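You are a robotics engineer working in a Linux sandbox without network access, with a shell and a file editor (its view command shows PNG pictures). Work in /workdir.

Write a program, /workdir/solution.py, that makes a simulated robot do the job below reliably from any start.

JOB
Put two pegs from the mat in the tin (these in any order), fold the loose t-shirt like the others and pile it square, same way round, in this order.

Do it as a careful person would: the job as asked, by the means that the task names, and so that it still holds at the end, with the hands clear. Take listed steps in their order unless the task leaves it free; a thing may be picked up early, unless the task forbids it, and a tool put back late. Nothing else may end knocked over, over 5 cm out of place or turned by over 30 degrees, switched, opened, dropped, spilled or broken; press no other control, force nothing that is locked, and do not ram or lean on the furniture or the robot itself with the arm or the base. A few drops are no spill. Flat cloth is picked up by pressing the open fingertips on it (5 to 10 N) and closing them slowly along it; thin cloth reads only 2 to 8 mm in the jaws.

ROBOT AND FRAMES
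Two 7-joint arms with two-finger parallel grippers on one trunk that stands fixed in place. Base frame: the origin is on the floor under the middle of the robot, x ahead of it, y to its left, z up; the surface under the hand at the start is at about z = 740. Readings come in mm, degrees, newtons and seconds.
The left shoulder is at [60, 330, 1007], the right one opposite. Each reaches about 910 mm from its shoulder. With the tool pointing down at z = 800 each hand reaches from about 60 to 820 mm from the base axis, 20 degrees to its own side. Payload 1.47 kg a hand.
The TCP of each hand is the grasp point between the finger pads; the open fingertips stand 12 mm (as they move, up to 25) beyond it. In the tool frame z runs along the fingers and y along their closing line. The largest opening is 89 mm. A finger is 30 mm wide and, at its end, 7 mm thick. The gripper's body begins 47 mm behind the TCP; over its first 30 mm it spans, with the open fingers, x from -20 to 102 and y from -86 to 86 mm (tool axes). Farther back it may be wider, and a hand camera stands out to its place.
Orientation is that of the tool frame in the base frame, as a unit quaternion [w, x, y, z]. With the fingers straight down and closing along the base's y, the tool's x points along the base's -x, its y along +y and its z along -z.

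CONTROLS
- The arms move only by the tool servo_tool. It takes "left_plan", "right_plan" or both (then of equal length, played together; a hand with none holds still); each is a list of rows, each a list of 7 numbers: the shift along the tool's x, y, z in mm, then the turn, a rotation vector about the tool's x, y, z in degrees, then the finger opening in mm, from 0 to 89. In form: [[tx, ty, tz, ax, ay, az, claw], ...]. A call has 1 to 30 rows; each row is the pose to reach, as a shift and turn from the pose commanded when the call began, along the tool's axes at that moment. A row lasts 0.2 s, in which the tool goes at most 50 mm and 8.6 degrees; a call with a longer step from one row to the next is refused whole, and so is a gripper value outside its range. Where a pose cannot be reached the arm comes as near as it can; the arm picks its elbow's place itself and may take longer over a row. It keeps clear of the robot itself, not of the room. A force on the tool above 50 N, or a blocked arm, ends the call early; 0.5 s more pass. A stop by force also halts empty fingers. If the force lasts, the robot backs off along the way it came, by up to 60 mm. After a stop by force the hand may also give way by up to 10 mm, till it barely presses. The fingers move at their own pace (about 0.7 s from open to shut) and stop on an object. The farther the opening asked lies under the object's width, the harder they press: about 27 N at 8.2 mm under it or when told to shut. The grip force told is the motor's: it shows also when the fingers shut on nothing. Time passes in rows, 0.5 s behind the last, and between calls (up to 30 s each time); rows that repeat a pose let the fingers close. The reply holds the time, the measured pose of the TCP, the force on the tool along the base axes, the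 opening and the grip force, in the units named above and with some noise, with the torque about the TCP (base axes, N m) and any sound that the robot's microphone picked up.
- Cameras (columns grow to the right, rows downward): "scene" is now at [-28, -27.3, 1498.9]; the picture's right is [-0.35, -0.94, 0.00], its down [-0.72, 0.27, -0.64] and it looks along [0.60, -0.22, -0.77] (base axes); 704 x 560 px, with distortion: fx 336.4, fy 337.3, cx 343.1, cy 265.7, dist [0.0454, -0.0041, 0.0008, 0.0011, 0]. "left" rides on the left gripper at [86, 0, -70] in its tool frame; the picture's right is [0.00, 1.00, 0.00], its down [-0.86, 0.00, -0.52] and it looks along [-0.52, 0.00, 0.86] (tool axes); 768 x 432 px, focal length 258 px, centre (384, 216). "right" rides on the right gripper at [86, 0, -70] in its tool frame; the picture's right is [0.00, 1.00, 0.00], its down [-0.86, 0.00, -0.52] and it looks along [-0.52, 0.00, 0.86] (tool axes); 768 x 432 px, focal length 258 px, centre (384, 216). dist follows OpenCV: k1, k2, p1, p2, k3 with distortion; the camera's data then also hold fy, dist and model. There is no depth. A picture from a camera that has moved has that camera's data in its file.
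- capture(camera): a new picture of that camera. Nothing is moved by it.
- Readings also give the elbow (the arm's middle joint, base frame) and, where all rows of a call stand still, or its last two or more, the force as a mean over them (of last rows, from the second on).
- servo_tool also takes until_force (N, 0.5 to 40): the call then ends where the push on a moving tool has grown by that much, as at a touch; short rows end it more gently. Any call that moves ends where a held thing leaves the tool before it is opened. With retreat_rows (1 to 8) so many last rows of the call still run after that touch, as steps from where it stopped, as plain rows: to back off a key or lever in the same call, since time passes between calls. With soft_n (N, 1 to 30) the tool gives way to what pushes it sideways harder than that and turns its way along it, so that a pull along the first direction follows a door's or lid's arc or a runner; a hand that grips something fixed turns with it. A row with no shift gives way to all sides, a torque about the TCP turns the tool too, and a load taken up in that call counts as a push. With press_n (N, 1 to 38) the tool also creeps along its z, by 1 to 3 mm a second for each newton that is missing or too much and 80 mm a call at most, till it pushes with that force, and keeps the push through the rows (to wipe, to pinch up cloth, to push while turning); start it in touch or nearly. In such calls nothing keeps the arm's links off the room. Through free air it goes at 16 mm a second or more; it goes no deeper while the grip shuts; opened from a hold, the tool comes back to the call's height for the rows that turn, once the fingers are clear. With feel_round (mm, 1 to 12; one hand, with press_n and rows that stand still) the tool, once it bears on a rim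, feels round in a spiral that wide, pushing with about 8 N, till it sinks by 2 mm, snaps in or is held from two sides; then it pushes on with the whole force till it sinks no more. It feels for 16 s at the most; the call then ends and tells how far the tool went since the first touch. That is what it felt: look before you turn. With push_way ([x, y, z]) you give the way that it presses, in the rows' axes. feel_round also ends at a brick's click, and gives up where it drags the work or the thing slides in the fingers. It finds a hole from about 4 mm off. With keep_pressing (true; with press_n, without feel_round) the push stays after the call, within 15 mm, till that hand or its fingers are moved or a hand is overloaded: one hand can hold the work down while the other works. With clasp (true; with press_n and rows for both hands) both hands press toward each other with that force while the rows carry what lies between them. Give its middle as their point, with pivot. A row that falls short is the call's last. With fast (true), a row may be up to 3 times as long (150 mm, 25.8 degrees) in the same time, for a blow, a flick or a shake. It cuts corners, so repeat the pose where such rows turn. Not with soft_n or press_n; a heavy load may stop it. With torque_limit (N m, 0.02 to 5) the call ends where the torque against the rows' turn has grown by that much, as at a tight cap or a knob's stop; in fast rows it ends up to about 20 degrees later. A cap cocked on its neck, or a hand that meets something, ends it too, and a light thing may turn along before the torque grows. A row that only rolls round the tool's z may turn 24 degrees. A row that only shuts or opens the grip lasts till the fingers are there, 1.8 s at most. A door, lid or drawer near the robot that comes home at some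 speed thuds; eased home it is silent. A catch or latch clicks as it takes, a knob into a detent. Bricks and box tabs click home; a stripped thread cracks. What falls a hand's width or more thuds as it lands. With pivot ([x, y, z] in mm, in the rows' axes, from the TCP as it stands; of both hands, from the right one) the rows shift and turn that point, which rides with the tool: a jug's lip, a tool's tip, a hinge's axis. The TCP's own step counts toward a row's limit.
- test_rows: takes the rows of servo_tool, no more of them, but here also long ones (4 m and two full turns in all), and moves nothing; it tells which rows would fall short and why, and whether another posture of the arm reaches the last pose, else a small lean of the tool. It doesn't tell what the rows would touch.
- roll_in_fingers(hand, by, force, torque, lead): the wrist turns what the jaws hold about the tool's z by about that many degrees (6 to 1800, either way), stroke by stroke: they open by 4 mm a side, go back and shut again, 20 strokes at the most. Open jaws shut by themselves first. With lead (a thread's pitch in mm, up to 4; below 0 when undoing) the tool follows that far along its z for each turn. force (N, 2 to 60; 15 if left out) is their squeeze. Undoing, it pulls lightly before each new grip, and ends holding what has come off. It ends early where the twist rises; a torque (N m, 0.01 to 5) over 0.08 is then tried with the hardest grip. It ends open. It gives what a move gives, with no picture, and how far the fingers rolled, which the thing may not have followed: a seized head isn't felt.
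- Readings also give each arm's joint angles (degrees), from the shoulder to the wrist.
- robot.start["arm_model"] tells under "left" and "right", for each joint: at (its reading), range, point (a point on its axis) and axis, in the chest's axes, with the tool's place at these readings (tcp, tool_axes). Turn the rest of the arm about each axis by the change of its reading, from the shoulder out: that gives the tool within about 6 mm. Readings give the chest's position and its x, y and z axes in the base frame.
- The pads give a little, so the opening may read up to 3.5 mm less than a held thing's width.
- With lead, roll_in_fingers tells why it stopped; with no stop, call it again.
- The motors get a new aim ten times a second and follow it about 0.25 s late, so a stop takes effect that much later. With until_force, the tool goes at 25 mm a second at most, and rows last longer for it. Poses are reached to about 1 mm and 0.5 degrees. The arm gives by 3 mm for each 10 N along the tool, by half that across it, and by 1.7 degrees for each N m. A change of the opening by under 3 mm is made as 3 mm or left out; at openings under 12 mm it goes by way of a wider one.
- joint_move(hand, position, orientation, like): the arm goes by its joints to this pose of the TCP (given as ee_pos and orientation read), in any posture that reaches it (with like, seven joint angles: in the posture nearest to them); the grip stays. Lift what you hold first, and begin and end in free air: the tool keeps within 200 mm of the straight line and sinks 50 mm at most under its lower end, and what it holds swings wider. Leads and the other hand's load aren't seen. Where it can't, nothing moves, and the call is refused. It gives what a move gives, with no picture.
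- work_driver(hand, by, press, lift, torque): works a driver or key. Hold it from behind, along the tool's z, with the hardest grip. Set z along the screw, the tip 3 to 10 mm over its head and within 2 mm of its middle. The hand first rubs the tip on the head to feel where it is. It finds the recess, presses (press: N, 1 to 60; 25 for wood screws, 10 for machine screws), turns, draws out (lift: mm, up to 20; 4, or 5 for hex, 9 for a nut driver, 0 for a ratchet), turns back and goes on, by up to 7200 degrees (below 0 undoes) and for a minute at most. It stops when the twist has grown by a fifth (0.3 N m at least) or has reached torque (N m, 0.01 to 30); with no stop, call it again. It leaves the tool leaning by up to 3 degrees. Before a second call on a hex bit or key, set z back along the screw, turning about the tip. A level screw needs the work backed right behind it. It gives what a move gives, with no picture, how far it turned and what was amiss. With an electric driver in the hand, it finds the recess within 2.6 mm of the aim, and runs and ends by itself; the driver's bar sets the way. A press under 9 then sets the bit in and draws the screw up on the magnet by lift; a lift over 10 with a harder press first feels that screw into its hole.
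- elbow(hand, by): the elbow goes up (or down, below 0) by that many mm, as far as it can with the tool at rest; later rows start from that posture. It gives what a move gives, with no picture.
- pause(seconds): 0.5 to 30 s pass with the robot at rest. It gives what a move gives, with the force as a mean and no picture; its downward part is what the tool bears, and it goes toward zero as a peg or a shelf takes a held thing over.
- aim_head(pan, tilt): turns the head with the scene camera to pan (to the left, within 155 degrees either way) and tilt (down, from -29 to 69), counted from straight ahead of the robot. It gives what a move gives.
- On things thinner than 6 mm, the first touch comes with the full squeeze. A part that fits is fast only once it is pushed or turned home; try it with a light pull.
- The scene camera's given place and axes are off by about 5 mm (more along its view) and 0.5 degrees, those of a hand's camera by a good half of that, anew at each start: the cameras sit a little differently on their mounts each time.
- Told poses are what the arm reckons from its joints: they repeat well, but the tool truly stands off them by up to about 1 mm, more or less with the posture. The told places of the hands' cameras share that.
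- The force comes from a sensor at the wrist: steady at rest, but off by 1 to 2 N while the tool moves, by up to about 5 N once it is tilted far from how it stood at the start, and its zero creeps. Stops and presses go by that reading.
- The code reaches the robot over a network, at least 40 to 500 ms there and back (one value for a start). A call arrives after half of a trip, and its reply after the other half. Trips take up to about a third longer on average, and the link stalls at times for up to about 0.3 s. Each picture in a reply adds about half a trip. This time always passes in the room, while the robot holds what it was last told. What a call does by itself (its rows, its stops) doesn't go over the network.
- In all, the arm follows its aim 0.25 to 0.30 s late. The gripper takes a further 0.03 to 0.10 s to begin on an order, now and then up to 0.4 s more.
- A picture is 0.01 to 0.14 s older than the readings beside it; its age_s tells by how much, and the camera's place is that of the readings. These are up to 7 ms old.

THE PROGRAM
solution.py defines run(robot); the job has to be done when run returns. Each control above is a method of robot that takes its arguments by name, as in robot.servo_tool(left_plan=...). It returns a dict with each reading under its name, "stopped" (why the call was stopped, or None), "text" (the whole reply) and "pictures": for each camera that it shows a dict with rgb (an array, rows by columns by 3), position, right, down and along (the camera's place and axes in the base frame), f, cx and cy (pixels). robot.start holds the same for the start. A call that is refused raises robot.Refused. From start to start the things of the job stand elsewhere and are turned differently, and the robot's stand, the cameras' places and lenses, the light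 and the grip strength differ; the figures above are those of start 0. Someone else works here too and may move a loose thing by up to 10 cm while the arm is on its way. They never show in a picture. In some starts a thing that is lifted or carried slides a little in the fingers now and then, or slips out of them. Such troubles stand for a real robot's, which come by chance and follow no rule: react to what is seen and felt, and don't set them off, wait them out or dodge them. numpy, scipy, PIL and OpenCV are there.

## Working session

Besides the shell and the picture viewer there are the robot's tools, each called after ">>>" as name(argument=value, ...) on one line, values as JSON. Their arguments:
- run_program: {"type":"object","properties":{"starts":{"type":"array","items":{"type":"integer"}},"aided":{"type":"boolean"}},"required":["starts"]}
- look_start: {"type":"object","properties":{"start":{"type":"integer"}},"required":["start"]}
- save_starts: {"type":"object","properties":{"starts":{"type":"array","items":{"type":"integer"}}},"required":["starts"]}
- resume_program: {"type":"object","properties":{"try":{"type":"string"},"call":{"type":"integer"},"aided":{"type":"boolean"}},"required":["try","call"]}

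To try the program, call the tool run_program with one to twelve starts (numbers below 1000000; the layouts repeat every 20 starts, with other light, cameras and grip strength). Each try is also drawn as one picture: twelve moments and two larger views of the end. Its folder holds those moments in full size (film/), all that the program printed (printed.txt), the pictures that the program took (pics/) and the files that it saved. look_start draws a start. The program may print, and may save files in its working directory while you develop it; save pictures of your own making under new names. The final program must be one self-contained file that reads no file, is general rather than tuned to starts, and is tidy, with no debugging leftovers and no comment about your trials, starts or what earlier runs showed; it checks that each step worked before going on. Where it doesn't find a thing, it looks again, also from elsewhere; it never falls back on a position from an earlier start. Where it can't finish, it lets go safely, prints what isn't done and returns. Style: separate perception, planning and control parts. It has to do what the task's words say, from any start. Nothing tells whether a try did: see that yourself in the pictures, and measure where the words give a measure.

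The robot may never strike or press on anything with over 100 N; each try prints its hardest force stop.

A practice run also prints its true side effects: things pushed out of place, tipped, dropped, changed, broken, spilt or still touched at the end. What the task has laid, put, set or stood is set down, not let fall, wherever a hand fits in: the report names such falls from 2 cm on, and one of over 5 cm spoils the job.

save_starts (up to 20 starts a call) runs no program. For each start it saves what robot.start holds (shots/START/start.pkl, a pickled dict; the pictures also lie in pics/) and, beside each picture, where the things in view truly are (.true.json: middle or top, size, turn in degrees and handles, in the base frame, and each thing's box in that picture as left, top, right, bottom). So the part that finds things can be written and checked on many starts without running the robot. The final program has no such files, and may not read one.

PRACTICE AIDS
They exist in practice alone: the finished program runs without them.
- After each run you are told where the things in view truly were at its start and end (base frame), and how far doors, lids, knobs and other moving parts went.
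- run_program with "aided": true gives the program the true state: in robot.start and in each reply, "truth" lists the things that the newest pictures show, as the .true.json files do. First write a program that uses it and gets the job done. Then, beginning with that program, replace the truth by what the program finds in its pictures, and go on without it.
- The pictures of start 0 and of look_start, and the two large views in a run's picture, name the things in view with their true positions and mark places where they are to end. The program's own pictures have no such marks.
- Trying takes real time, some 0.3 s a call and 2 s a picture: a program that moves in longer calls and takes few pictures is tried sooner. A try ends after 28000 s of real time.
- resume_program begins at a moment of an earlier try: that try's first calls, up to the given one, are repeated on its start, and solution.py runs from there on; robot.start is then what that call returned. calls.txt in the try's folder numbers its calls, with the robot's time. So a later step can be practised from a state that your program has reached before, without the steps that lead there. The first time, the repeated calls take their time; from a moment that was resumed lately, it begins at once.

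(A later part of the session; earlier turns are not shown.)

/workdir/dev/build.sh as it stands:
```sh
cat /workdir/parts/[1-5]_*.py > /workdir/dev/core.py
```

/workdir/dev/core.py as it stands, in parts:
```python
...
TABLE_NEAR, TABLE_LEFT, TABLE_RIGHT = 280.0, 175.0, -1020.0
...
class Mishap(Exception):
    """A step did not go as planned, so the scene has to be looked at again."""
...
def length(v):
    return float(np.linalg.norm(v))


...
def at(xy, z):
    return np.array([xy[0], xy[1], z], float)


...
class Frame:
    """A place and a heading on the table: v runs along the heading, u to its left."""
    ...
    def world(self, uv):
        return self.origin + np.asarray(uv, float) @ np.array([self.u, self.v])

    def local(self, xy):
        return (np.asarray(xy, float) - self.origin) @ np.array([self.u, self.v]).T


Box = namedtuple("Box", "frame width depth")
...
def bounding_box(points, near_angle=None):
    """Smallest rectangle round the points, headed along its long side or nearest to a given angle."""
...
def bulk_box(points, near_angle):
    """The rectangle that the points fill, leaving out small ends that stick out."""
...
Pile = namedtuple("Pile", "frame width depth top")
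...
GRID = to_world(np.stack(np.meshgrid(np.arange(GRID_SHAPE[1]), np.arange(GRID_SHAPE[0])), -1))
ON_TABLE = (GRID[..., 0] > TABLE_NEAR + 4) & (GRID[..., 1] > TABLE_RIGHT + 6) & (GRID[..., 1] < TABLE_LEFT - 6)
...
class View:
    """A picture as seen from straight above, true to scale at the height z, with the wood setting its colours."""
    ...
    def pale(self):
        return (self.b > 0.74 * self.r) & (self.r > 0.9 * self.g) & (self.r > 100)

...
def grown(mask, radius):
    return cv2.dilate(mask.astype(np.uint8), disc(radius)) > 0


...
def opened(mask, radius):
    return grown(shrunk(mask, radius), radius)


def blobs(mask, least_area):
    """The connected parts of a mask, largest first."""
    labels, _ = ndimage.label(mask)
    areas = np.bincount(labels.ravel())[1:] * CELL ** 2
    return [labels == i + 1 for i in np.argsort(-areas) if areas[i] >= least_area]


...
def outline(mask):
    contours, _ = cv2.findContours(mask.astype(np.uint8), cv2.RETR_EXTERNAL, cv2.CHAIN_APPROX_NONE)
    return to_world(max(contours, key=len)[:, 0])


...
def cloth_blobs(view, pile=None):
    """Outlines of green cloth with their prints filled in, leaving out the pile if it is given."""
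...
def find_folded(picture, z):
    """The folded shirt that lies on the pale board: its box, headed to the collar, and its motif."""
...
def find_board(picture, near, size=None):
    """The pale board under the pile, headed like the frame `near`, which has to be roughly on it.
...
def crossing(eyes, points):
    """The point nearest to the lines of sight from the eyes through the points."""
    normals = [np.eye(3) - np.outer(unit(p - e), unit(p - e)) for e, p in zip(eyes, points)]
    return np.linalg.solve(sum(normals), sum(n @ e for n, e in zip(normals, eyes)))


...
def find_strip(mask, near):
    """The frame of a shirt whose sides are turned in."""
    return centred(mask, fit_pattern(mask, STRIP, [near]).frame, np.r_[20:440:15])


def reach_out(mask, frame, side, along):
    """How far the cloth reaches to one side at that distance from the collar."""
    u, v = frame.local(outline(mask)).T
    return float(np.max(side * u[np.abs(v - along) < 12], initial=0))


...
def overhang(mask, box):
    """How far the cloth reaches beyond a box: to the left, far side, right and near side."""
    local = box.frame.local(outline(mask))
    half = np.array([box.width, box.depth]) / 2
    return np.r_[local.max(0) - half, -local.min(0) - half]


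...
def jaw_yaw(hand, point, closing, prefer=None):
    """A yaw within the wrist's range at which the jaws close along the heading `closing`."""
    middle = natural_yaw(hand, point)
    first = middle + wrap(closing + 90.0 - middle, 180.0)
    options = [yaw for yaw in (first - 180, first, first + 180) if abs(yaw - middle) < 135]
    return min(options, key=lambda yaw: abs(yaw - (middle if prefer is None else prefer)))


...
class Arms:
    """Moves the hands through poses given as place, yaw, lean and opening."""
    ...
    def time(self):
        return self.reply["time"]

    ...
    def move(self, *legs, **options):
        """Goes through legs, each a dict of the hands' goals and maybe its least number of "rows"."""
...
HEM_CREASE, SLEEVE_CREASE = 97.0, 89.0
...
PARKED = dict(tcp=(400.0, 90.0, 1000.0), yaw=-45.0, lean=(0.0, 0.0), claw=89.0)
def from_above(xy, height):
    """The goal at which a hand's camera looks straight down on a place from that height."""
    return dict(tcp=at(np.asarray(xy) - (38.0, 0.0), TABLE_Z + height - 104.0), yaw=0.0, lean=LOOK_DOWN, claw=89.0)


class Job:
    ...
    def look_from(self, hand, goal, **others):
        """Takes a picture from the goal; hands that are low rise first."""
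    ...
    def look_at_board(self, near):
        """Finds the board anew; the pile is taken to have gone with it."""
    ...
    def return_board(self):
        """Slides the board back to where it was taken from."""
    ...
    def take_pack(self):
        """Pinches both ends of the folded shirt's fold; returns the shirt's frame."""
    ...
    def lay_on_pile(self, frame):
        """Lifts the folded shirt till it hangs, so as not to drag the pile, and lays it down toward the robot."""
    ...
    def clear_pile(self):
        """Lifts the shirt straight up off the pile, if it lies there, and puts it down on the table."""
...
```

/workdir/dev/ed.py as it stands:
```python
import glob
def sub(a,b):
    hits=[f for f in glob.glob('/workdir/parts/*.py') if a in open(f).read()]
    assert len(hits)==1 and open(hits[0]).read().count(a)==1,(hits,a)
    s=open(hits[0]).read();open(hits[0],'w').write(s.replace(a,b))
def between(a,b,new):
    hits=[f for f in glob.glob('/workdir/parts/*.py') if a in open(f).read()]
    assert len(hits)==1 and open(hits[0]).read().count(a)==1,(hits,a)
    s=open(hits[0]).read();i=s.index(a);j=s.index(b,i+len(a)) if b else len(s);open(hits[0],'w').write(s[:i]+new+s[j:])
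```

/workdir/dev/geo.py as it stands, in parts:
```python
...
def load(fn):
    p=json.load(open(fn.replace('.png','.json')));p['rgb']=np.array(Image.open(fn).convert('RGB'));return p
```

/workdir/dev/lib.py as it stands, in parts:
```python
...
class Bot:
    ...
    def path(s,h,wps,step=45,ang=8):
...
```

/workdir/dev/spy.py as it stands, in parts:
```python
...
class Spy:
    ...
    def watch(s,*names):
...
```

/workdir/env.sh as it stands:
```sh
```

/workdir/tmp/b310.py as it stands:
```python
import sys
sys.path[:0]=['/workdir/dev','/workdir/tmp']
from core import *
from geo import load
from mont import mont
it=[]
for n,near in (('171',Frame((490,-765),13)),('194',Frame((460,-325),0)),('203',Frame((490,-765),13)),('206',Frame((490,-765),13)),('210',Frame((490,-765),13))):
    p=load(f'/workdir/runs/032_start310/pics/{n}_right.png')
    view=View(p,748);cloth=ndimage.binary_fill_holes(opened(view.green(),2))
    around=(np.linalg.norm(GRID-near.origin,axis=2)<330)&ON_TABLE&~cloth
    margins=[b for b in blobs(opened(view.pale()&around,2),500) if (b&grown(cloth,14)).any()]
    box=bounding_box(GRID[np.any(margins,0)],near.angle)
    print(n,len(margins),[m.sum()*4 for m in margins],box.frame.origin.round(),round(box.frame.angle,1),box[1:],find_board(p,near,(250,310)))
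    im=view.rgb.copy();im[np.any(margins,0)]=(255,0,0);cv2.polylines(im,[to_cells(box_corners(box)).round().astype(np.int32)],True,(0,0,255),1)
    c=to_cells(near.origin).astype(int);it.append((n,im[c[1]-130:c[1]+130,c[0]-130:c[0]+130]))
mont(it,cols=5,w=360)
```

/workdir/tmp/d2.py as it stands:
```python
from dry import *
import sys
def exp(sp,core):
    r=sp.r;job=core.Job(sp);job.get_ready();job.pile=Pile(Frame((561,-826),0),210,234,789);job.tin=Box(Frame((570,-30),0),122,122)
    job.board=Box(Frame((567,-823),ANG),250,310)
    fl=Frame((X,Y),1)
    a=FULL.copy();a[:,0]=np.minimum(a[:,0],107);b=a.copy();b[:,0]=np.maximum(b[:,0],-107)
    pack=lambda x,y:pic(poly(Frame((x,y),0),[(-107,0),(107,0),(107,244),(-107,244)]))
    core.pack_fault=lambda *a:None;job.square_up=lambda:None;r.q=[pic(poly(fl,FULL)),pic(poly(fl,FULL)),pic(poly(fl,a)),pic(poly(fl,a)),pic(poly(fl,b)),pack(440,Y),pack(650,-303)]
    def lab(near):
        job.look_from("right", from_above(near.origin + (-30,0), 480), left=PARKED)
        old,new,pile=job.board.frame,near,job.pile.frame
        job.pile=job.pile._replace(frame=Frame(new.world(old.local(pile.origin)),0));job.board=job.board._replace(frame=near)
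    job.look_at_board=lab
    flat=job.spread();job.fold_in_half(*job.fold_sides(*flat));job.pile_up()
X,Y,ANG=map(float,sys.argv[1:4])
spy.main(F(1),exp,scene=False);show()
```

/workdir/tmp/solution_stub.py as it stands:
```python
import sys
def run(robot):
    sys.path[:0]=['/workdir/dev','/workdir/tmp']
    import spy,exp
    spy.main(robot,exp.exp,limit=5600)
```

```bash
cd /workdir; . ./env.sh; cat > tmp/e33.py <<'EOF'
from ed import sub, between
sub('''    around = (np.linalg.norm(GRID - near.origin, axis=2) < 330) & ON_TABLE & ~cloth
    margins = [blob for blob in blobs(opened(view.pale() & around, 2), 500) if (blob & grown(cloth, 14)).any()]
''','''    pale = view.pale() & (np.linalg.norm(GRID - near.origin, axis=2) < 330) & ON_TABLE & ~cloth
    floor = (GRID[..., 0] < TABLE_NEAR + 20) & ~opened(pale, 8)
    margins = [blob for blob in blobs(opened(pale & ~floor, 2), 500) if (blob & grown(cloth, 14)).any()]
''')
between('''    def look_at_board(self, near):''','''            if board is not None:''','''    def look_at_board(self, goal):
        """Finds the board anew, at the goal or on its way there; the pile is taken to have gone with it."""
        size = (self.board.width, self.board.depth) if self.laid else None
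        way_back = self.board.frame.origin - goal.origin
        for share, offset, height in ((0, (-30, 0), 480), (0, (20, 60), 560), (0, (20, -60), 560),
                                      (0.35, (0, 0), 560), (0.7, (0, 0), 560), (1, (0, 0), 560)):
            near = Frame(goal.origin + share * way_back, goal.angle)
            picture = self.look_from("right", from_above(near.origin + offset, height), left=PARKED)
            board = find_board(picture, near, size)
''')
sub('''def pile_fault(view, pile):
    """What is wrong with the shirt on top of the pile, if anything."""
    mask = min(cloth_blobs(view), key=lambda blob: length(GRID[blob].mean(0) - pile.frame.origin))
    if overhang(mask, pile).max() > 30:
        return "it hangs over the pile's edge"
''','''def find_bulge(mask, pile):
    """The side and the place along it at which the cloth stands out farthest beside the pile, and how far."""
    u, v = pile.frame.local(outline(mask)).T
    side = np.sign(u[np.abs(u).argmax()])
    beyond = side * u - pile.width / 2
    return side, float(np.median(v[beyond > beyond.max() - 4])), beyond.max()


def pile_fault(view, mask, pile):
    """What is wrong with the shirt on top of the pile, if anything."""
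    left, far, right, near = overhang(mask, pile)
    if max(left, far, right, near) > 30:
        return "it hangs over the pile's edge"
    if left + right > 34:
        return "it is wider than the others"
''')
between('''    def check_pile(self):''','''    def clear_pile(self):''','''    def look_at_pile(self):
        """A view of the pile's top, the outline of the cloth and the pile's box."""
        view = View(self.look_at_board(self.board.frame), self.pile.top + 10)
        pile = self.pile._replace(frame=Frame(self.pile.frame.origin, self.board.frame.angle))
        return view, min(cloth_blobs(view), key=lambda blob: length(GRID[blob].mean(0) - pile.frame.origin)), pile

    def pat_sides(self):
        """Pushes in with the open fingers what bulges beside the pile."""
        arms = self.arms
        for _ in range(4):
            _, mask, pile = self.look_at_pile()
            side, along, beyond = find_bulge(mask, pile)
            if not 11 < beyond < 45:
                return
            along = np.clip(along, 45 - pile.depth / 2, pile.depth / 2 - 45)
            start, end = (pile.frame.world((side * (pile.width / 2 + 15 + gap), along)) for gap in (beyond + 10, 0))
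            yaw = jaw_yaw("right", start, pile.frame.angle, pile.frame.angle + 90 * side)
            arms.move({"right": dict(tips=at(start, pile.top + 70), yaw=yaw, claw=50)}, {"rows": 1}, fast=True)
            arms.move({"right": dict(tips=at(start, pile.top - 6)), "rows": 3},
                      {"right": dict(tips=at(end, pile.top - 6)), "rows": 5}, {"rows": 1},
                      {"right": dict(tips=at(start, pile.top - 6)), "rows": 2},
                      {"right": dict(tips=at(start, pile.top + 70))})

    def check_pile(self):
        """Makes sure that the shirt lies on the pile, neat and square."""
        fault = pile_fault(*self.look_at_pile())
        if fault:
            raise Mishap("the shirt lies badly on the pile: " + fault)

''')
sub('''            self.lay_on_pile(self.take_pack())
''','''            self.lay_on_pile(self.take_pack())
            self.pat_sides()
''')
EOF
python3 tmp/e33.py && sh dev/build.sh; awk 'length>120' dev/core.py; python3 tmp/b310.py | cut -c1-20,90-200
cat > tmp/state.py <<'EOF'
import sys,glob
sys.path[:0]=['/workdir/dev','/workdir/tmp']
from core import *
from geo import load
def first_look(d):
    fs=sorted(glob.glob(d+'/pics/*_right.png'))[1:];a,b=load(fs[0]),load(fs[1])
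    seen,close=find_folded(a,785),find_folded(b,785);board=find_board(b,close[0].frame)
    top=crossing([np.asarray(p["position"]) for p in (a,b)],[seen[1],close[1]])[2]
    return Pile(*close[0],float(np.clip(top+4,785,860))),board,fs
if __name__=='__main__':
  for d in sorted(glob.glob('/workdir/runs/03[12]_start*')+glob.glob('/workdir/runs/028_start*')):
    pile,board,fs=first_look(d);p=load(fs[-1]);size=board[1:]
    near=Frame(np.array(p['position'][:2])+(30,0),board.frame.angle);b=find_board(p,near,size)
    if b is None: print(d[-3:],'no board');continue
    pl=pile._replace(frame=Frame(b.frame.world(board.frame.local(pile.frame.origin)),b.frame.angle))
    v=View(p,pl.top+10);m=min(cloth_blobs(v),key=lambda q:length(GRID[q].mean(0)-pl.frame.origin))
    print(d[-3:],'pile %.0fx%.0f top %.0f'%pile[1:],board.frame.local(pile.frame.origin).round(),overhang(m,pl).round(),np.round(find_bulge(m,pl)),pile_fault(v,m,pl))
EOF
python3 tmp/state.py
cat > tmp/exp.py <<'EOF'
import numpy as np,math
from state import first_look
def exp(spy,core):
    C=core;job=C.Job(spy);arms=job.arms
    job.pile,job.board,_=first_look('/workdir/runs/032_start310');job.home=job.board.frame;job.laid=True
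    job.tin=C.Box(C.Frame((574,-6),5),122,122);spy.watch('find_bulge','overhang')
    job.look_at_board(C.Frame((457,-325),0))
    job.pat_sides();job.return_board();spy.log('home',job.home);job.check_pile()
EOF
cp tmp/solution_stub.py solution.py
```

```text
171 1 [np.int64(2256me=<core.Frame object at 0x7f5ecfcc3680>, width=250, depth=310)
194 2 [np.int64(56646484375) Box(frame=<core.Frame object at 0x7f5ecfc97c50>, width=250, depth=310)
203 2 [np.int64(810072265625) Box(frame=<core.Frame object at 0x7f5ecf4ffcb0>, width=250, depth=310)
206 2 [np.int64(63369375) Box(frame=<core.Frame object at 0x7f5ecf368dd0>, width=250, depth=310)
210 2 [np.int64(86760625) Box(frame=<core.Frame object at 0x7f5ecf34dc70>, width=250, depth=310)
201 pile 204x226 top 785 [-4. -8.] [46.  3. 12. 27.] [ 1. 12. 46.] it hangs over the pile's edge
205 pile 204x226 top 785 [-4. -8.] [12. 22.  6.  6.] [ 1. 66. 12.] None
206 pile 206x227 top 785 [-3. -8.] [11. 16.  4. 13.] [ 1. 17. 11.] None
208 pile 202x224 top 786 [-3. -8.] [13. 27. 11.  5.] [ 1. 26. 13.] None
212 pile 203x225 top 786 [-3. -8.] [14. 19. 10.  7.] [ 1. 59. 14.] None
215 pile 206x228 top 785 [-3. -8.] [15. 16.  8.  8.] [ 1. 84. 15.] None
217 pile 209x231 top 788 [-3. -8.] [10. 14. 11.  9.] [-1. -4. 11.] None
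219 pile 207x229 top 790 [-3. -7.] [ 5. 13.  9.  8.] [ -1. -94.   9.] None
222 pile 205x227 top 787 [-3. -8.] [ 8. 12. 12.  7.] [ -1. -91.  12.] None
224 pile 205x227 top 786 [-3. -8.] [15.  2.  1. 19.] [  1. -37.  15.] None
233 no board
238 pile 204x226 top 785 [-3. -8.] [11. 20.  9.  4.] [ 1. 35. 11.] None
301 pile 207x229 top 789 [-3. -8.] [17. 24. 18.  2.] [-1. 73. 18.] it is wider than the others
302 pile 206x228 top 785 [-3. -8.] [13. 13.  6. 10.] [ 1. 32. 13.] None
304 pile 205x227 top 785 [-3. -8.] [16. 16. 16. 15.] [ -1. -87.  16.] None
305 pile 203x225 top 785 [-3. -8.] [ 8. 15.  8.  4.] [ 1. 45.  8.] None
313 pile 208x231 top 797 [-4. -8.] [ 7.  5.  3. 13.] [ 1. -5.  7.] None
300 pile 206x227 top 785 [-3. -8.] [13. 20. 23.  6.] [-1. 46. 23.] it is wider than the others
307 pile 205x227 top 785 [-4. -8.] [13. 17.  9.  6.] [ 1. 55. 13.] None
309 pile 204x226 top 785 [-3. -8.] [11. 18. 10. 12.] [ 1. 31. 11.] None
310 no board
316 pile 206x227 top 785 [-3. -7.] [24. 14.  5. 10.] [ 1. 48. 24.] None
```

```bash
cd /workdir; . ./env.sh; cat > tmp/e34.py <<'EOF'
from ed import sub, between
sub('if left + right > 34:','if left + right > 42:')
sub('if not 11 < beyond < 45:','if not 17 < beyond < 55:')
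sub('for gap in (beyond + 10, 0))','for gap in (beyond + 12, 8))')
EOF
python3 tmp/e34.py && sh dev/build.sh; awk 'length>120' dev/core.py; cmp solution.py tmp/solution_stub.py
```

```text
(no output)
```

>>> resume_program(try="032_start310", call=160, aided=true)

```text
start 310: the program ran to its end; ended at 413 s after 40 calls; force stops 0; side effects: none; picture: runs/033_start310/film.png
truly, at the start (base frame, mm): peg middle [464.0, -16.0, 756.0], turned -71.0 degrees; tin top [574.0, -6.0, 752.0], turned -85.0 degrees; peg middle [405.0, -21.0, 756.0], turned -96.0 degrees; green t-shirt middle [524.0, -365.0, 775.0], its own corners (two of the hem, then the upper outer ends) [[444.0, -360.0, 742.0], [519.0, -342.0, 741.0], [541.0, -463.0, 741.0], [463.0, -292.0, 743.0]], the middle of its top edge [615.0, -418.0, 741.0], 17% lying open; mat middle [504.0, -12.0, 744.0], turned -85.0 degrees; tin middle [574.0, -6.0, 768.0], turned -85.0 degrees; folded green t-shirt middle [485.0, -769.0, 779.0], turned -76.0 degrees; folded green t-shirt middle [495.0, -756.0, 758.0], turned -78.0 degrees; cream linen board middle [490.0, -765.0, 744.0], turned -77.0 degrees
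truly, at the end (base frame, mm): peg middle [592.0, -5.0, 760.0], turned -86.0 degrees; tin top [574.0, -6.0, 752.0], turned -85.0 degrees; peg middle [554.0, -8.0, 760.0], turned -85.0 degrees; green t-shirt middle [487.0, -774.0, 800.0], its own corners (two of the hem, then the upper outer ends) [[584.0, -707.0, 798.0], [608.0, -800.0, 803.0], [466.0, -786.0, 797.0], [534.0, -705.0, 807.0]], the middle of its top edge [592.0, -756.0, 797.0], 32% lying open; mat middle [504.0, -12.0, 744.0], turned -85.0 degrees; tin middle [574.0, -6.0, 768.0], turned -85.0 degrees; folded green t-shirt middle [490.0, -776.0, 779.0], turned -73.0 degrees; folded green t-shirt middle [499.0, -763.0, 758.0], turned -75.0 degrees; cream linen board middle [494.0, -772.0, 744.0], turned -74.0 degrees
```

```bash
cd /workdir; cp tmp/core_030.py solution.py; d=$(ls -d runs/033*); ls $d; cut -c1-230 $d/log.txt
```

```text
calls.txt
film
film.png
log.txt
pics
printed.txt
r001_look_at_board.json
r001_look_at_board.png
r002_look_at_board.json
r002_look_at_board.png
r003_look_at_board.json
r003_look_at_board.png
r004_look_at_board.json
r004_look_at_board.png
r005_look_at_board.json
r005_look_at_board.png
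r006_look_at_board.json
r006_look_at_board.png
r007_look_at_board.json
r007_look_at_board.png
r008_look_at_board.json
r008_look_at_board.png
r009_look_at_board.json
r009_look_at_board.png
solution.py
[2|337.8|c1] look_at_board 3 fast l [400,90,1000] gap 88.9 F [0.0,-0.1,-1.4] q [37,-11,-1,123,0,68,-10]; r [389,-325,1116] gap 88.9 F [0.5,0.5,-0.4] q [9,-54,-5,146,-8,58,8]; 
[4|337.8|c2]   pic r001_look_at_board [[559, -288, 798], [556, -383, 803], [424, -331, 797], [510, -272, 807], [553, -335, 798]] 0.32 829.0
[4|337.8|c2]   = find_board (F(458,-324,0.0),248.3,307.6)
[5|339.5|c3] look_at_pile.look_at_board 3 fast l [400,90,1000] gap 88.9 F [-0.1,-0.1,-1.3] q [37,-12,-1,124,0,67,-9]; r [389,-324,1116] gap 88.9 F [0.5,0.4,-0.6] q [9,-55,-5,146,-8,58,8]; 
[7|339.5|c4]   pic r002_look_at_board [[559, -288, 798], [556, -383, 803], [424, -331, 797], [510, -272, 807], [553, -335, 798]] 0.32 829.0
[7|339.5|c4]   = find_board (F(458,-322,0.0),248.3,307.6)
[7|339.5|c4]   = find_bulge (1.0,4.0,24.8)
[10|342.7|c5] pat_sides 6 fast r [455,-172,875] gap 49.9 F [0.2,0.1,-0.2] q [38,-1,-16,134,-1,47,-68]; 
[28|346.0|c6] pat_sides 13 r [453,-171,875] gap 49.9 F [0.1,0.1,-0.9] q [36,-1,-14,135,0,46,-68]; 
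[33|348.9|c7] look_at_pile.look_at_board 7 fast l [400,90,1000] gap 88.9 F [0.4,-0.2,-1.2] q [37,-11,-1,123,0,68,-10]; r [390,-322,1116] gap 88.9 F [0.3,0.4,-0.5] q [10,-54,-5,146,-9,58,8]; 
[35|348.9|c8]   pic r003_look_at_board [[559, -288, 798], [556, -383, 803], [424, -331, 797], [511, -271, 807], [554, -336, 797]] 0.31 829.0
[35|348.9|c8]   = find_board (F(458,-324,0.0),248.3,307.6)
[35|348.9|c8]   = find_bulge (1.0,-14.0,22.8)
[38|351.4|c9] pat_sides 6 fast r [436,-174,874] gap 50.4 F [0.2,0.1,-0.2] q [40,-4,-17,138,-2,46,-66]; 
[59|354.7|c10] pat_sides 13 r [436,-175,876] gap 50.4 F [-0.4,0.2,-0.3] q [38,-5,-16,138,-1,46,-67]; 
[61|356.9|c11] look_at_pile.look_at_board 7 fast l [400,90,1000] gap 88.9 F [0.3,0.4,-1.5] q [36,-11,-2,124,0,68,-10]; r [390,-324,1116] gap 88.9 F [0.3,0.5,-0.6] q [11,-54,-6,145,-9,58,9]; 
[63|356.9|c12]   pic r004_look_at_board [[559, -288, 798], [556, -383, 803], [424, -331, 797], [511, -272, 807], [554, -336, 797]] 0.31 829.0
[63|356.9|c12]   = find_board (F(457,-323,0.4),248.3,307.6)
[63|356.9|c12]   = find_bulge (1.0,-14.3,22.0)
[67|359.2|c13] pat_sides 6 fast r [435,-174,876] gap 49.7 F [0.3,0.1,0.1] q [41,-5,-19,139,-2,46,-66]; 
[88|362.5|c14] pat_sides 13 r [434,-175,876] gap 49.7 F [0.1,0.1,-0.2] q [40,-5,-17,139,-2,46,-66]; 
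[94|364.7|c15] look_at_pile.look_at_board 7 fast l [400,90,1000] gap 88.9 F [-0.1,0.0,-1.2] q [37,-12,-1,124,0,68,-10]; r [390,-324,1116] gap 88.9 F [0.6,0.4,-0.5] q [12,-54,-7,145,-10,59,9]; 
[96|364.7|c16]   pic r005_look_at_board [[559, -288, 798], [556, -383, 803], [424, -331, 797], [511, -272, 807], [554, -336, 797]] 0.31 829.0
[96|364.7|c16]   = find_board (F(458,-324,0.0),248.3,307.6)
[96|364.7|c16]   = find_bulge (1.0,-16.0,22.8)
[99|367.1|c17] pat_sides 6 fast r [436,-175,875] gap 49.9 F [0.3,0.2,0.0] q [42,-5,-20,138,-3,46,-65]; 
[132|370.4|c18] pat_sides 13 r [434,-175,876] gap 49.9 F [0.2,0.0,0.4] q [41,-5,-18,139,-2,46,-66]; 
[137|372.5|c19] return_board.look_at_board 7 fast l [400,90,1000] gap 88.9 F [0.4,-0.1,-1.2] q [36,-12,-1,124,0,68,-10]; r [391,-325,1116] gap 88.9 F [0.4,0.4,-0.5] q [13,-54,-8,145,-11,58,10]; 
[139|372.5|c20]   pic r006_look_at_board [[559, -288, 798], [556, -383, 803], [424, -331, 797], [511, -272, 807], [554, -337, 797]] 0.31 830.0
[139|372.5|c20]   = find_board (F(458,-324,0.0),248.3,307.6)
[143|375.7|c21] return_board.slide_board 10 fast r [310,-375,877] gap 88.9 F [0.1,0.2,0.0] q [-36,-44,28,166,24,56,151]; 
[145|377.0|c22] return_board.slide_board 3 r [309,-374,810] gap 88.9 F [0.4,0.3,0.0] q [-36,-31,34,171,28,38,151]; 
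[149|379.7|c23] slide_board.touch 10 until_force r [310,-374,763] gap 88.9 F [0.3,0.0,0.2] q [-40,-15,38,172,27,21,152]; 
[207|385.2|c24] slide_board.press 24 press_n r [359,-853,759] gap 89.7 F [-2.0,7.0,20.5] q [-68,42,9,94,-6,46,113]; 
[211|386.9|c25] return_board.slide_board 3 r [347,-853,846] gap 88.9 F [0.3,0.0,0.0] q [-68,31,8,95,-4,54,111]; 
[215|389.7|c26] slide_board.look_at_board 10 fast l [400,90,1000] gap 88.9 F [0.1,-0.2,-1.4] q [36,-11,-1,123,0,68,-10]; r [423,-764,1116] gap 88.9 F [0.5,0.3,-0.2] q [-95,4,37,97,26,65,-67]; 
[217|391.1|c27] joint r [423,-764,1116] gap 88.9 F [0.6,0.3,-0.3] q [-85,4,27,97,27,66,-68]; 
[219|391.1|c28]   pic r007_look_at_board [[544, -641, 798], [589, -725, 803], [448, -747, 797], [494, -651, 807], [563, -686, 797]] 0.32 829.0
[219|391.1|c28]   = find_board (F(472,-724,30.1),248.3,307.6)
[222|394.4|c29] return_board.slide_board 9 fast r [372,-840,877] gap 88.9 F [0.2,0.1,-0.1] q [-62,30,4,92,-1,59,92]; 
[224|395.7|c30] return_board.slide_board 3 r [370,-840,811] gap 88.9 F [0.0,0.2,0.1] q [-61,34,3,96,-1,50,91]; 
[229|398.4|c31] slide_board.touch 10 until_force r [370,-841,762] gap 88.9 F [0.3,0.0,0.2] q [-62,39,4,96,-2,44,92]; 
[263|402.0|c32] slide_board.press 14 press_n r [363,-855,758] gap 91.5 F [-2.7,6.9,22.1] q [-58,41,-2,94,4,45,106]; 
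[277|403.4|c33] return_board.slide_board 3 r [354,-854,828] gap 88.9 F [0.4,0.2,0.1] q [-58,33,-4,94,4,52,106]; stopped in row 3 (right hand): the held thing left the tool; the commanded pose is now the
[280|405.2|c34] return_board.slide_board 2 r [355,-856,857] gap 88.9 F [0.1,0.2,0.0] q [-58,32,-4,92,4,56,105]; 
[286|408.8|c35] slide_board.look_at_board 10 fast l [400,90,1000] gap 88.9 F [0.3,-0.2,-1.3] q [36,-12,-1,124,0,68,-10]; r [422,-763,1116] gap 88.9 F [0.4,0.3,-0.4] q [-75,3,16,97,28,66,-68]; 
[287|409.7|c36] joint r [422,-763,1116] gap 88.9 F [0.5,0.4,-0.4] q [-75,3,16,97,28,66,-68]; 
[289|409.7|c37]   pic r008_look_at_board [[584, -707, 798], [608, -800, 803], [466, -786, 797], [534, -705, 807], [592, -756, 797]] 0.32 829.0
[289|409.7|c37]   = find_board (F(496,-769,15.8),248.3,307.6)
[289|409.7|c37] home None
[291|411.5|c38] look_at_pile.look_at_board 3 fast l [400,90,1000] gap 88.9 F [0.4,0.1,-1.1] q [36,-11,-1,123,0,68,-10]; r [428,-769,1115] gap 88.9 F [0.6,0.4,-0.6] q [-75,5,16,95,27,66,-67]; 
[293|412.4|c39] joint r [428,-769,1116] gap 88.9 F [0.5,0.4,-0.4] q [-75,5,16,95,27,66,-67]; 
[295|412.4|c40]   pic r009_look_at_board [[584, -707, 798], [608, -800, 803], [466, -786, 797], [534, -705, 807], [592, -756, 797]] 0.32 829.0
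[295|412.4|c40]   = find_board (F(496,-769,15.8),248.3,307.6)
[295|412.4|c40]   = overhang [21.2, 21.3, 18.2, 2.8]
[295|412.4|c40] END
```

```bash
cd /workdir; . ./env.sh; cat > tmp/e35.py <<'EOF'
from ed import sub, between
between('''    def look_at_pile(self):''','''    def clear_pile(self):''','''    def check_pile(self):
        """Makes sure that the shirt lies on the pile, neat and square."""
        view = View(self.look_at_board(self.board.frame), self.pile.top + 10)
        pile = self.pile._replace(frame=Frame(self.pile.frame.origin, self.board.frame.angle))
        fault = pile_fault(view, pile)
        if fault:
            raise Mishap("the shirt lies badly on the pile: " + fault)

''')
between('def find_bulge(mask, pile):','    left, far, right, near = overhang','''def pile_fault(view, pile):
    """What is wrong with the shirt on top of the pile, if anything."""
    mask = min(cloth_blobs(view), key=lambda blob: length(GRID[blob].mean(0) - pile.frame.origin))
''')
sub('''            self.pat_sides()
''','')
EOF
python3 tmp/e35.py && sh dev/build.sh; diff tmp/core_030.py dev/core.py; cat > tmp/pred.py <<'EOF'
import sys,glob,os,json
sys.path[:0]=['/workdir/dev','/workdir/tmp']
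from core import *
from geo import load
R=[]
for d in sorted(glob.glob('/workdir/runs/02[34578]_start*')+glob.glob('/workdir/runs/03[12]_start*')):
    fs=sorted(glob.glob(d+'/pics/*_right.png'))[1:];P=[json.load(open(f[:-3]+'json'))['position'] for f in fs]
    for i in range(1,len(fs)-1):
        if abs(P[i][2]-1180)<6 and P[i][0]>690 and abs(P[i+1][2]-1220)<6 and P[i+1][1]>-450 and P[i-1][1]>-450 and P[i-1][0]<500:
            j=i
            while abs(P[j][2]-1305)>5: j-=1
            def M(k,z,c):
                v=View(load(fs[k]),z);return min(cloth_blobs(v),key=lambda m:length(GRID[m].mean(0)-c))
            m=M(j,746,(540,-340));b=bulk_box(GRID[m],0);fr=find_strip(m,Frame(b.frame.world((0,-b.depth/2)),b.frame.angle))
            w=[reach_out(m,fr,1,v)+reach_out(m,fr,-1,v) for v in (50,100,160,240,400)]
            pk=bulk_box(GRID[M(i,752,(760,-330))],0);m=M(i+1,800,(460,-330));fin=bounding_box(GRID[m],0)
            R.append(w+[pk.width,fin.width]);print(d[14:17],d.split('start')[1],np.round(w),'pack %.0f final %.0f'%(pk.width,fin.width))
print(np.corrcoef(np.array(R).T)[-1].round(2))
EOF
python3 tmp/pred.py
```

```text
319,320c319,321
<     around = (np.linalg.norm(GRID - near.origin, axis=2) < 330) & ON_TABLE & ~cloth
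<     margins = [blob for blob in blobs(opened(view.pale() & around, 2), 500) if (blob & grown(cloth, 14)).any()]
---
>     pale = view.pale() & (np.linalg.norm(GRID - near.origin, axis=2) < 330) & ON_TABLE & ~cloth
>     floor = (GRID[..., 0] < TABLE_NEAR + 20) & ~opened(pale, 8)
>     margins = [blob for blob in blobs(opened(pale & ~floor, 2), 500) if (blob & grown(cloth, 14)).any()]
525c526,527
<     if overhang(mask, pile).max() > 30:
---
>     left, far, right, near = overhang(mask, pile)
>     if max(left, far, right, near) > 30:
526a529,530
>     if left + right > 42:
>         return "it is wider than the others"
1109,1111c1113,1119
<     def look_at_board(self, near):
<         """Finds the board anew; the pile is taken to have gone with it."""
<         for offset, height in (((-30, 0), 480), ((20, 60), 560), ((20, -60), 560)):
---
>     def look_at_board(self, goal):
>         """Finds the board anew, at the goal or on its way there; the pile is taken to have gone with it."""
>         size = (self.board.width, self.board.depth) if self.laid else None
>         way_back = self.board.frame.origin - goal.origin
>         for share, offset, height in ((0, (-30, 0), 480), (0, (20, 60), 560), (0, (20, -60), 560),
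>                                       (0.35, (0, 0), 560), (0.7, (0, 0), 560), (1, (0, 0), 560)):
>             near = Frame(goal.origin + share * way_back, goal.angle)
1113c1121
<             board = find_board(picture, near, (self.board.width, self.board.depth) if self.laid else None)
---
>             board = find_board(picture, near, size)
1515c1523
<         view = View(self.look_at_board(self.board.frame), self.pile.top + 6)
---
>         view = View(self.look_at_board(self.board.frame), self.pile.top + 10)
023 64 [201. 210. 198. 207. 201.] pack 211 final 230
024 93 [194. 208. 216. 224. 208.] pack 221 final 240
024 98 [205. 209. 213. 218. 208.] pack 218 final 245
025 102 [176. 186. 198. 210. 202.] pack 210 final 222
025 109 [182. 190. 198. 208. 207.] pack 214 final 218
025 110 [172. 190. 201. 207. 197.] pack 210 final 226
027 120 [176. 188. 198. 206. 204.] pack 213 final 222
027 123 [183. 189. 193. 203. 199.] pack 204 final 216
027 127 [176. 184. 194. 202. 198.] pack 206 final 221
027 131 [185. 193. 199. 211. 203.] pack 212 final 226
027 134 [180. 186. 192. 202. 202.] pack 207 final 216
027 136 [181. 187. 192. 197. 204.] pack 208 final 221
028 201 [183. 196. 201. 199. 182.] pack 218 final 257
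028 205 [172. 179. 174. 176. 191.] pack 193 final 220
028 206 [174. 178. 190. 202. 196.] pack 204 final 214
028 208 [174. 186. 195. 205. 200.] pack 208 final 224
028 212 [208. 214. 211. 215. 212.] pack 223 final 240
028 212 [179. 189. 196. 201. 195.] pack 201 final 220
028 215 [176. 183. 186. 204. 207.] pack 214 final 226
028 217 [182. 196. 201. 214. 204.] pack 216 final 228
028 219 [184. 191. 193. 196. 195.] pack 202 final 222
028 222 [177. 186. 191. 195. 201.] pack 208 final 220
028 224 [170. 182. 192. 206. 206.] pack 210 final 218
028 238 [182. 190. 196. 204. 196.] pack 206 final 222
031 301 [188. 183. 191. 194. 198.] pack 210 final 243
031 302 [171. 183. 193. 205. 201.] pack 212 final 222
031 304 [178. 190. 196. 206. 204.] pack 209 final 227
031 305 [175. 187. 190. 193. 194.] pack 202 final 215
031 313 [181. 189. 199. 210. 201.] pack 209 final 221
032 300 [184. 194. 204. 212. 194.] pack 224 final 237
032 307 [189. 191. 198. 198. 198.] pack 210 final 222
032 309 [176. 186. 195. 207. 206.] pack 209 final 223
032 310 [182. 186. 200. 210. 196.] pack 215 final 244
032 316 [176. 184. 188. 202. 200.] pack 208 final 228
[ 0.57  0.55  0.56  0.35 -0.12  0.68  1.  ]
```

```bash
cd /workdir; . ./env.sh; cp dev/core.py tmp/core_033_boardfix.py; python3 - <<'EOF'
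from ed import sub
sub('HEM_CREASE, SLEEVE_CREASE = 97.0, 89.0','HEM_CREASE, SLEEVE_CREASE = 94.0, 87.0')
EOF
sh dev/build.sh; cp dev/core.py tmp/core_034.py; rm -rf tmp/parts_v12; cp -r parts tmp/parts_v12; awk 'length>120' dev/core.py
(cd tmp; python3 d2.py 290 -345 -20 2>&1 | tail -2 | cut -c1-160)
sed -i 's/overhang(m,pl).round(),np.round(find_bulge(m,pl)),pile_fault(v,m,pl)/overhang(m,pl).round(),pile_fault(v,pl)/' tmp/state.py; python3 tmp/state.py | cut -c1-4,36-100 | tr '\n' ';'
END=$(date -d '14:48' +%s)
cp dev/core.py solution.py; cat >> solution.py <<EOF


import time
_BEGUN, _ORDER = time.time(), Arms.order


def _order_in_time(self, control, **arguments):
    if time.time() - _BEGUN > 5100 or $END < time.time() < $END + 9000 or self.time() > 820:
        raise TimeoutError("cut off by the practice deadline")
    _ORDER(self, control, **arguments)


Arms.order = _order_in_time
EOF
python3 -c "import solution; print('ok')"
```

```text
[2|145.4|c94] return_board.slide_board 12 fast l [400,90,1000] gap 89.0 q [37,-11,-1,124,0,68,-10]; r [499,-823,1116] gap 89.0 q [-66,23,13,71,21,68,-60];
[2|145.4|c95] END
201 [46.  3. 12. 27.] it hangs over the pile's edge;205 [12. 22.  6.  6.] None;206 [11. 16.  4. 13.] None;208 [13. 27. 11.  5.] None;212 [14. 19. 10.  7.] None;215 [15. 16.  8.  8.] None;217 [10. 14. 11.  9.] None;219 [ 5. 13.  9.  8.] None;222 [ 8. 12. 12.  7.] None;224 [15.  2.  1. 19.] None;233 ;238 [11. 20.  9.  4.] None;301 [17. 24. 18.  2.] None;302 [13. 13.  6. 10.] None;304 [16. 16. 16. 15.] None;305 [ 8. 15.  8.  4.] None;313 [ 7.  5.  3. 13.] None;300 [13. 20. 23.  6.] None;307 [13. 17.  9.  6.] None;309 [11. 18. 10. 12.] None;310 ;316 [24. 14.  5. 10.] None;ok
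```

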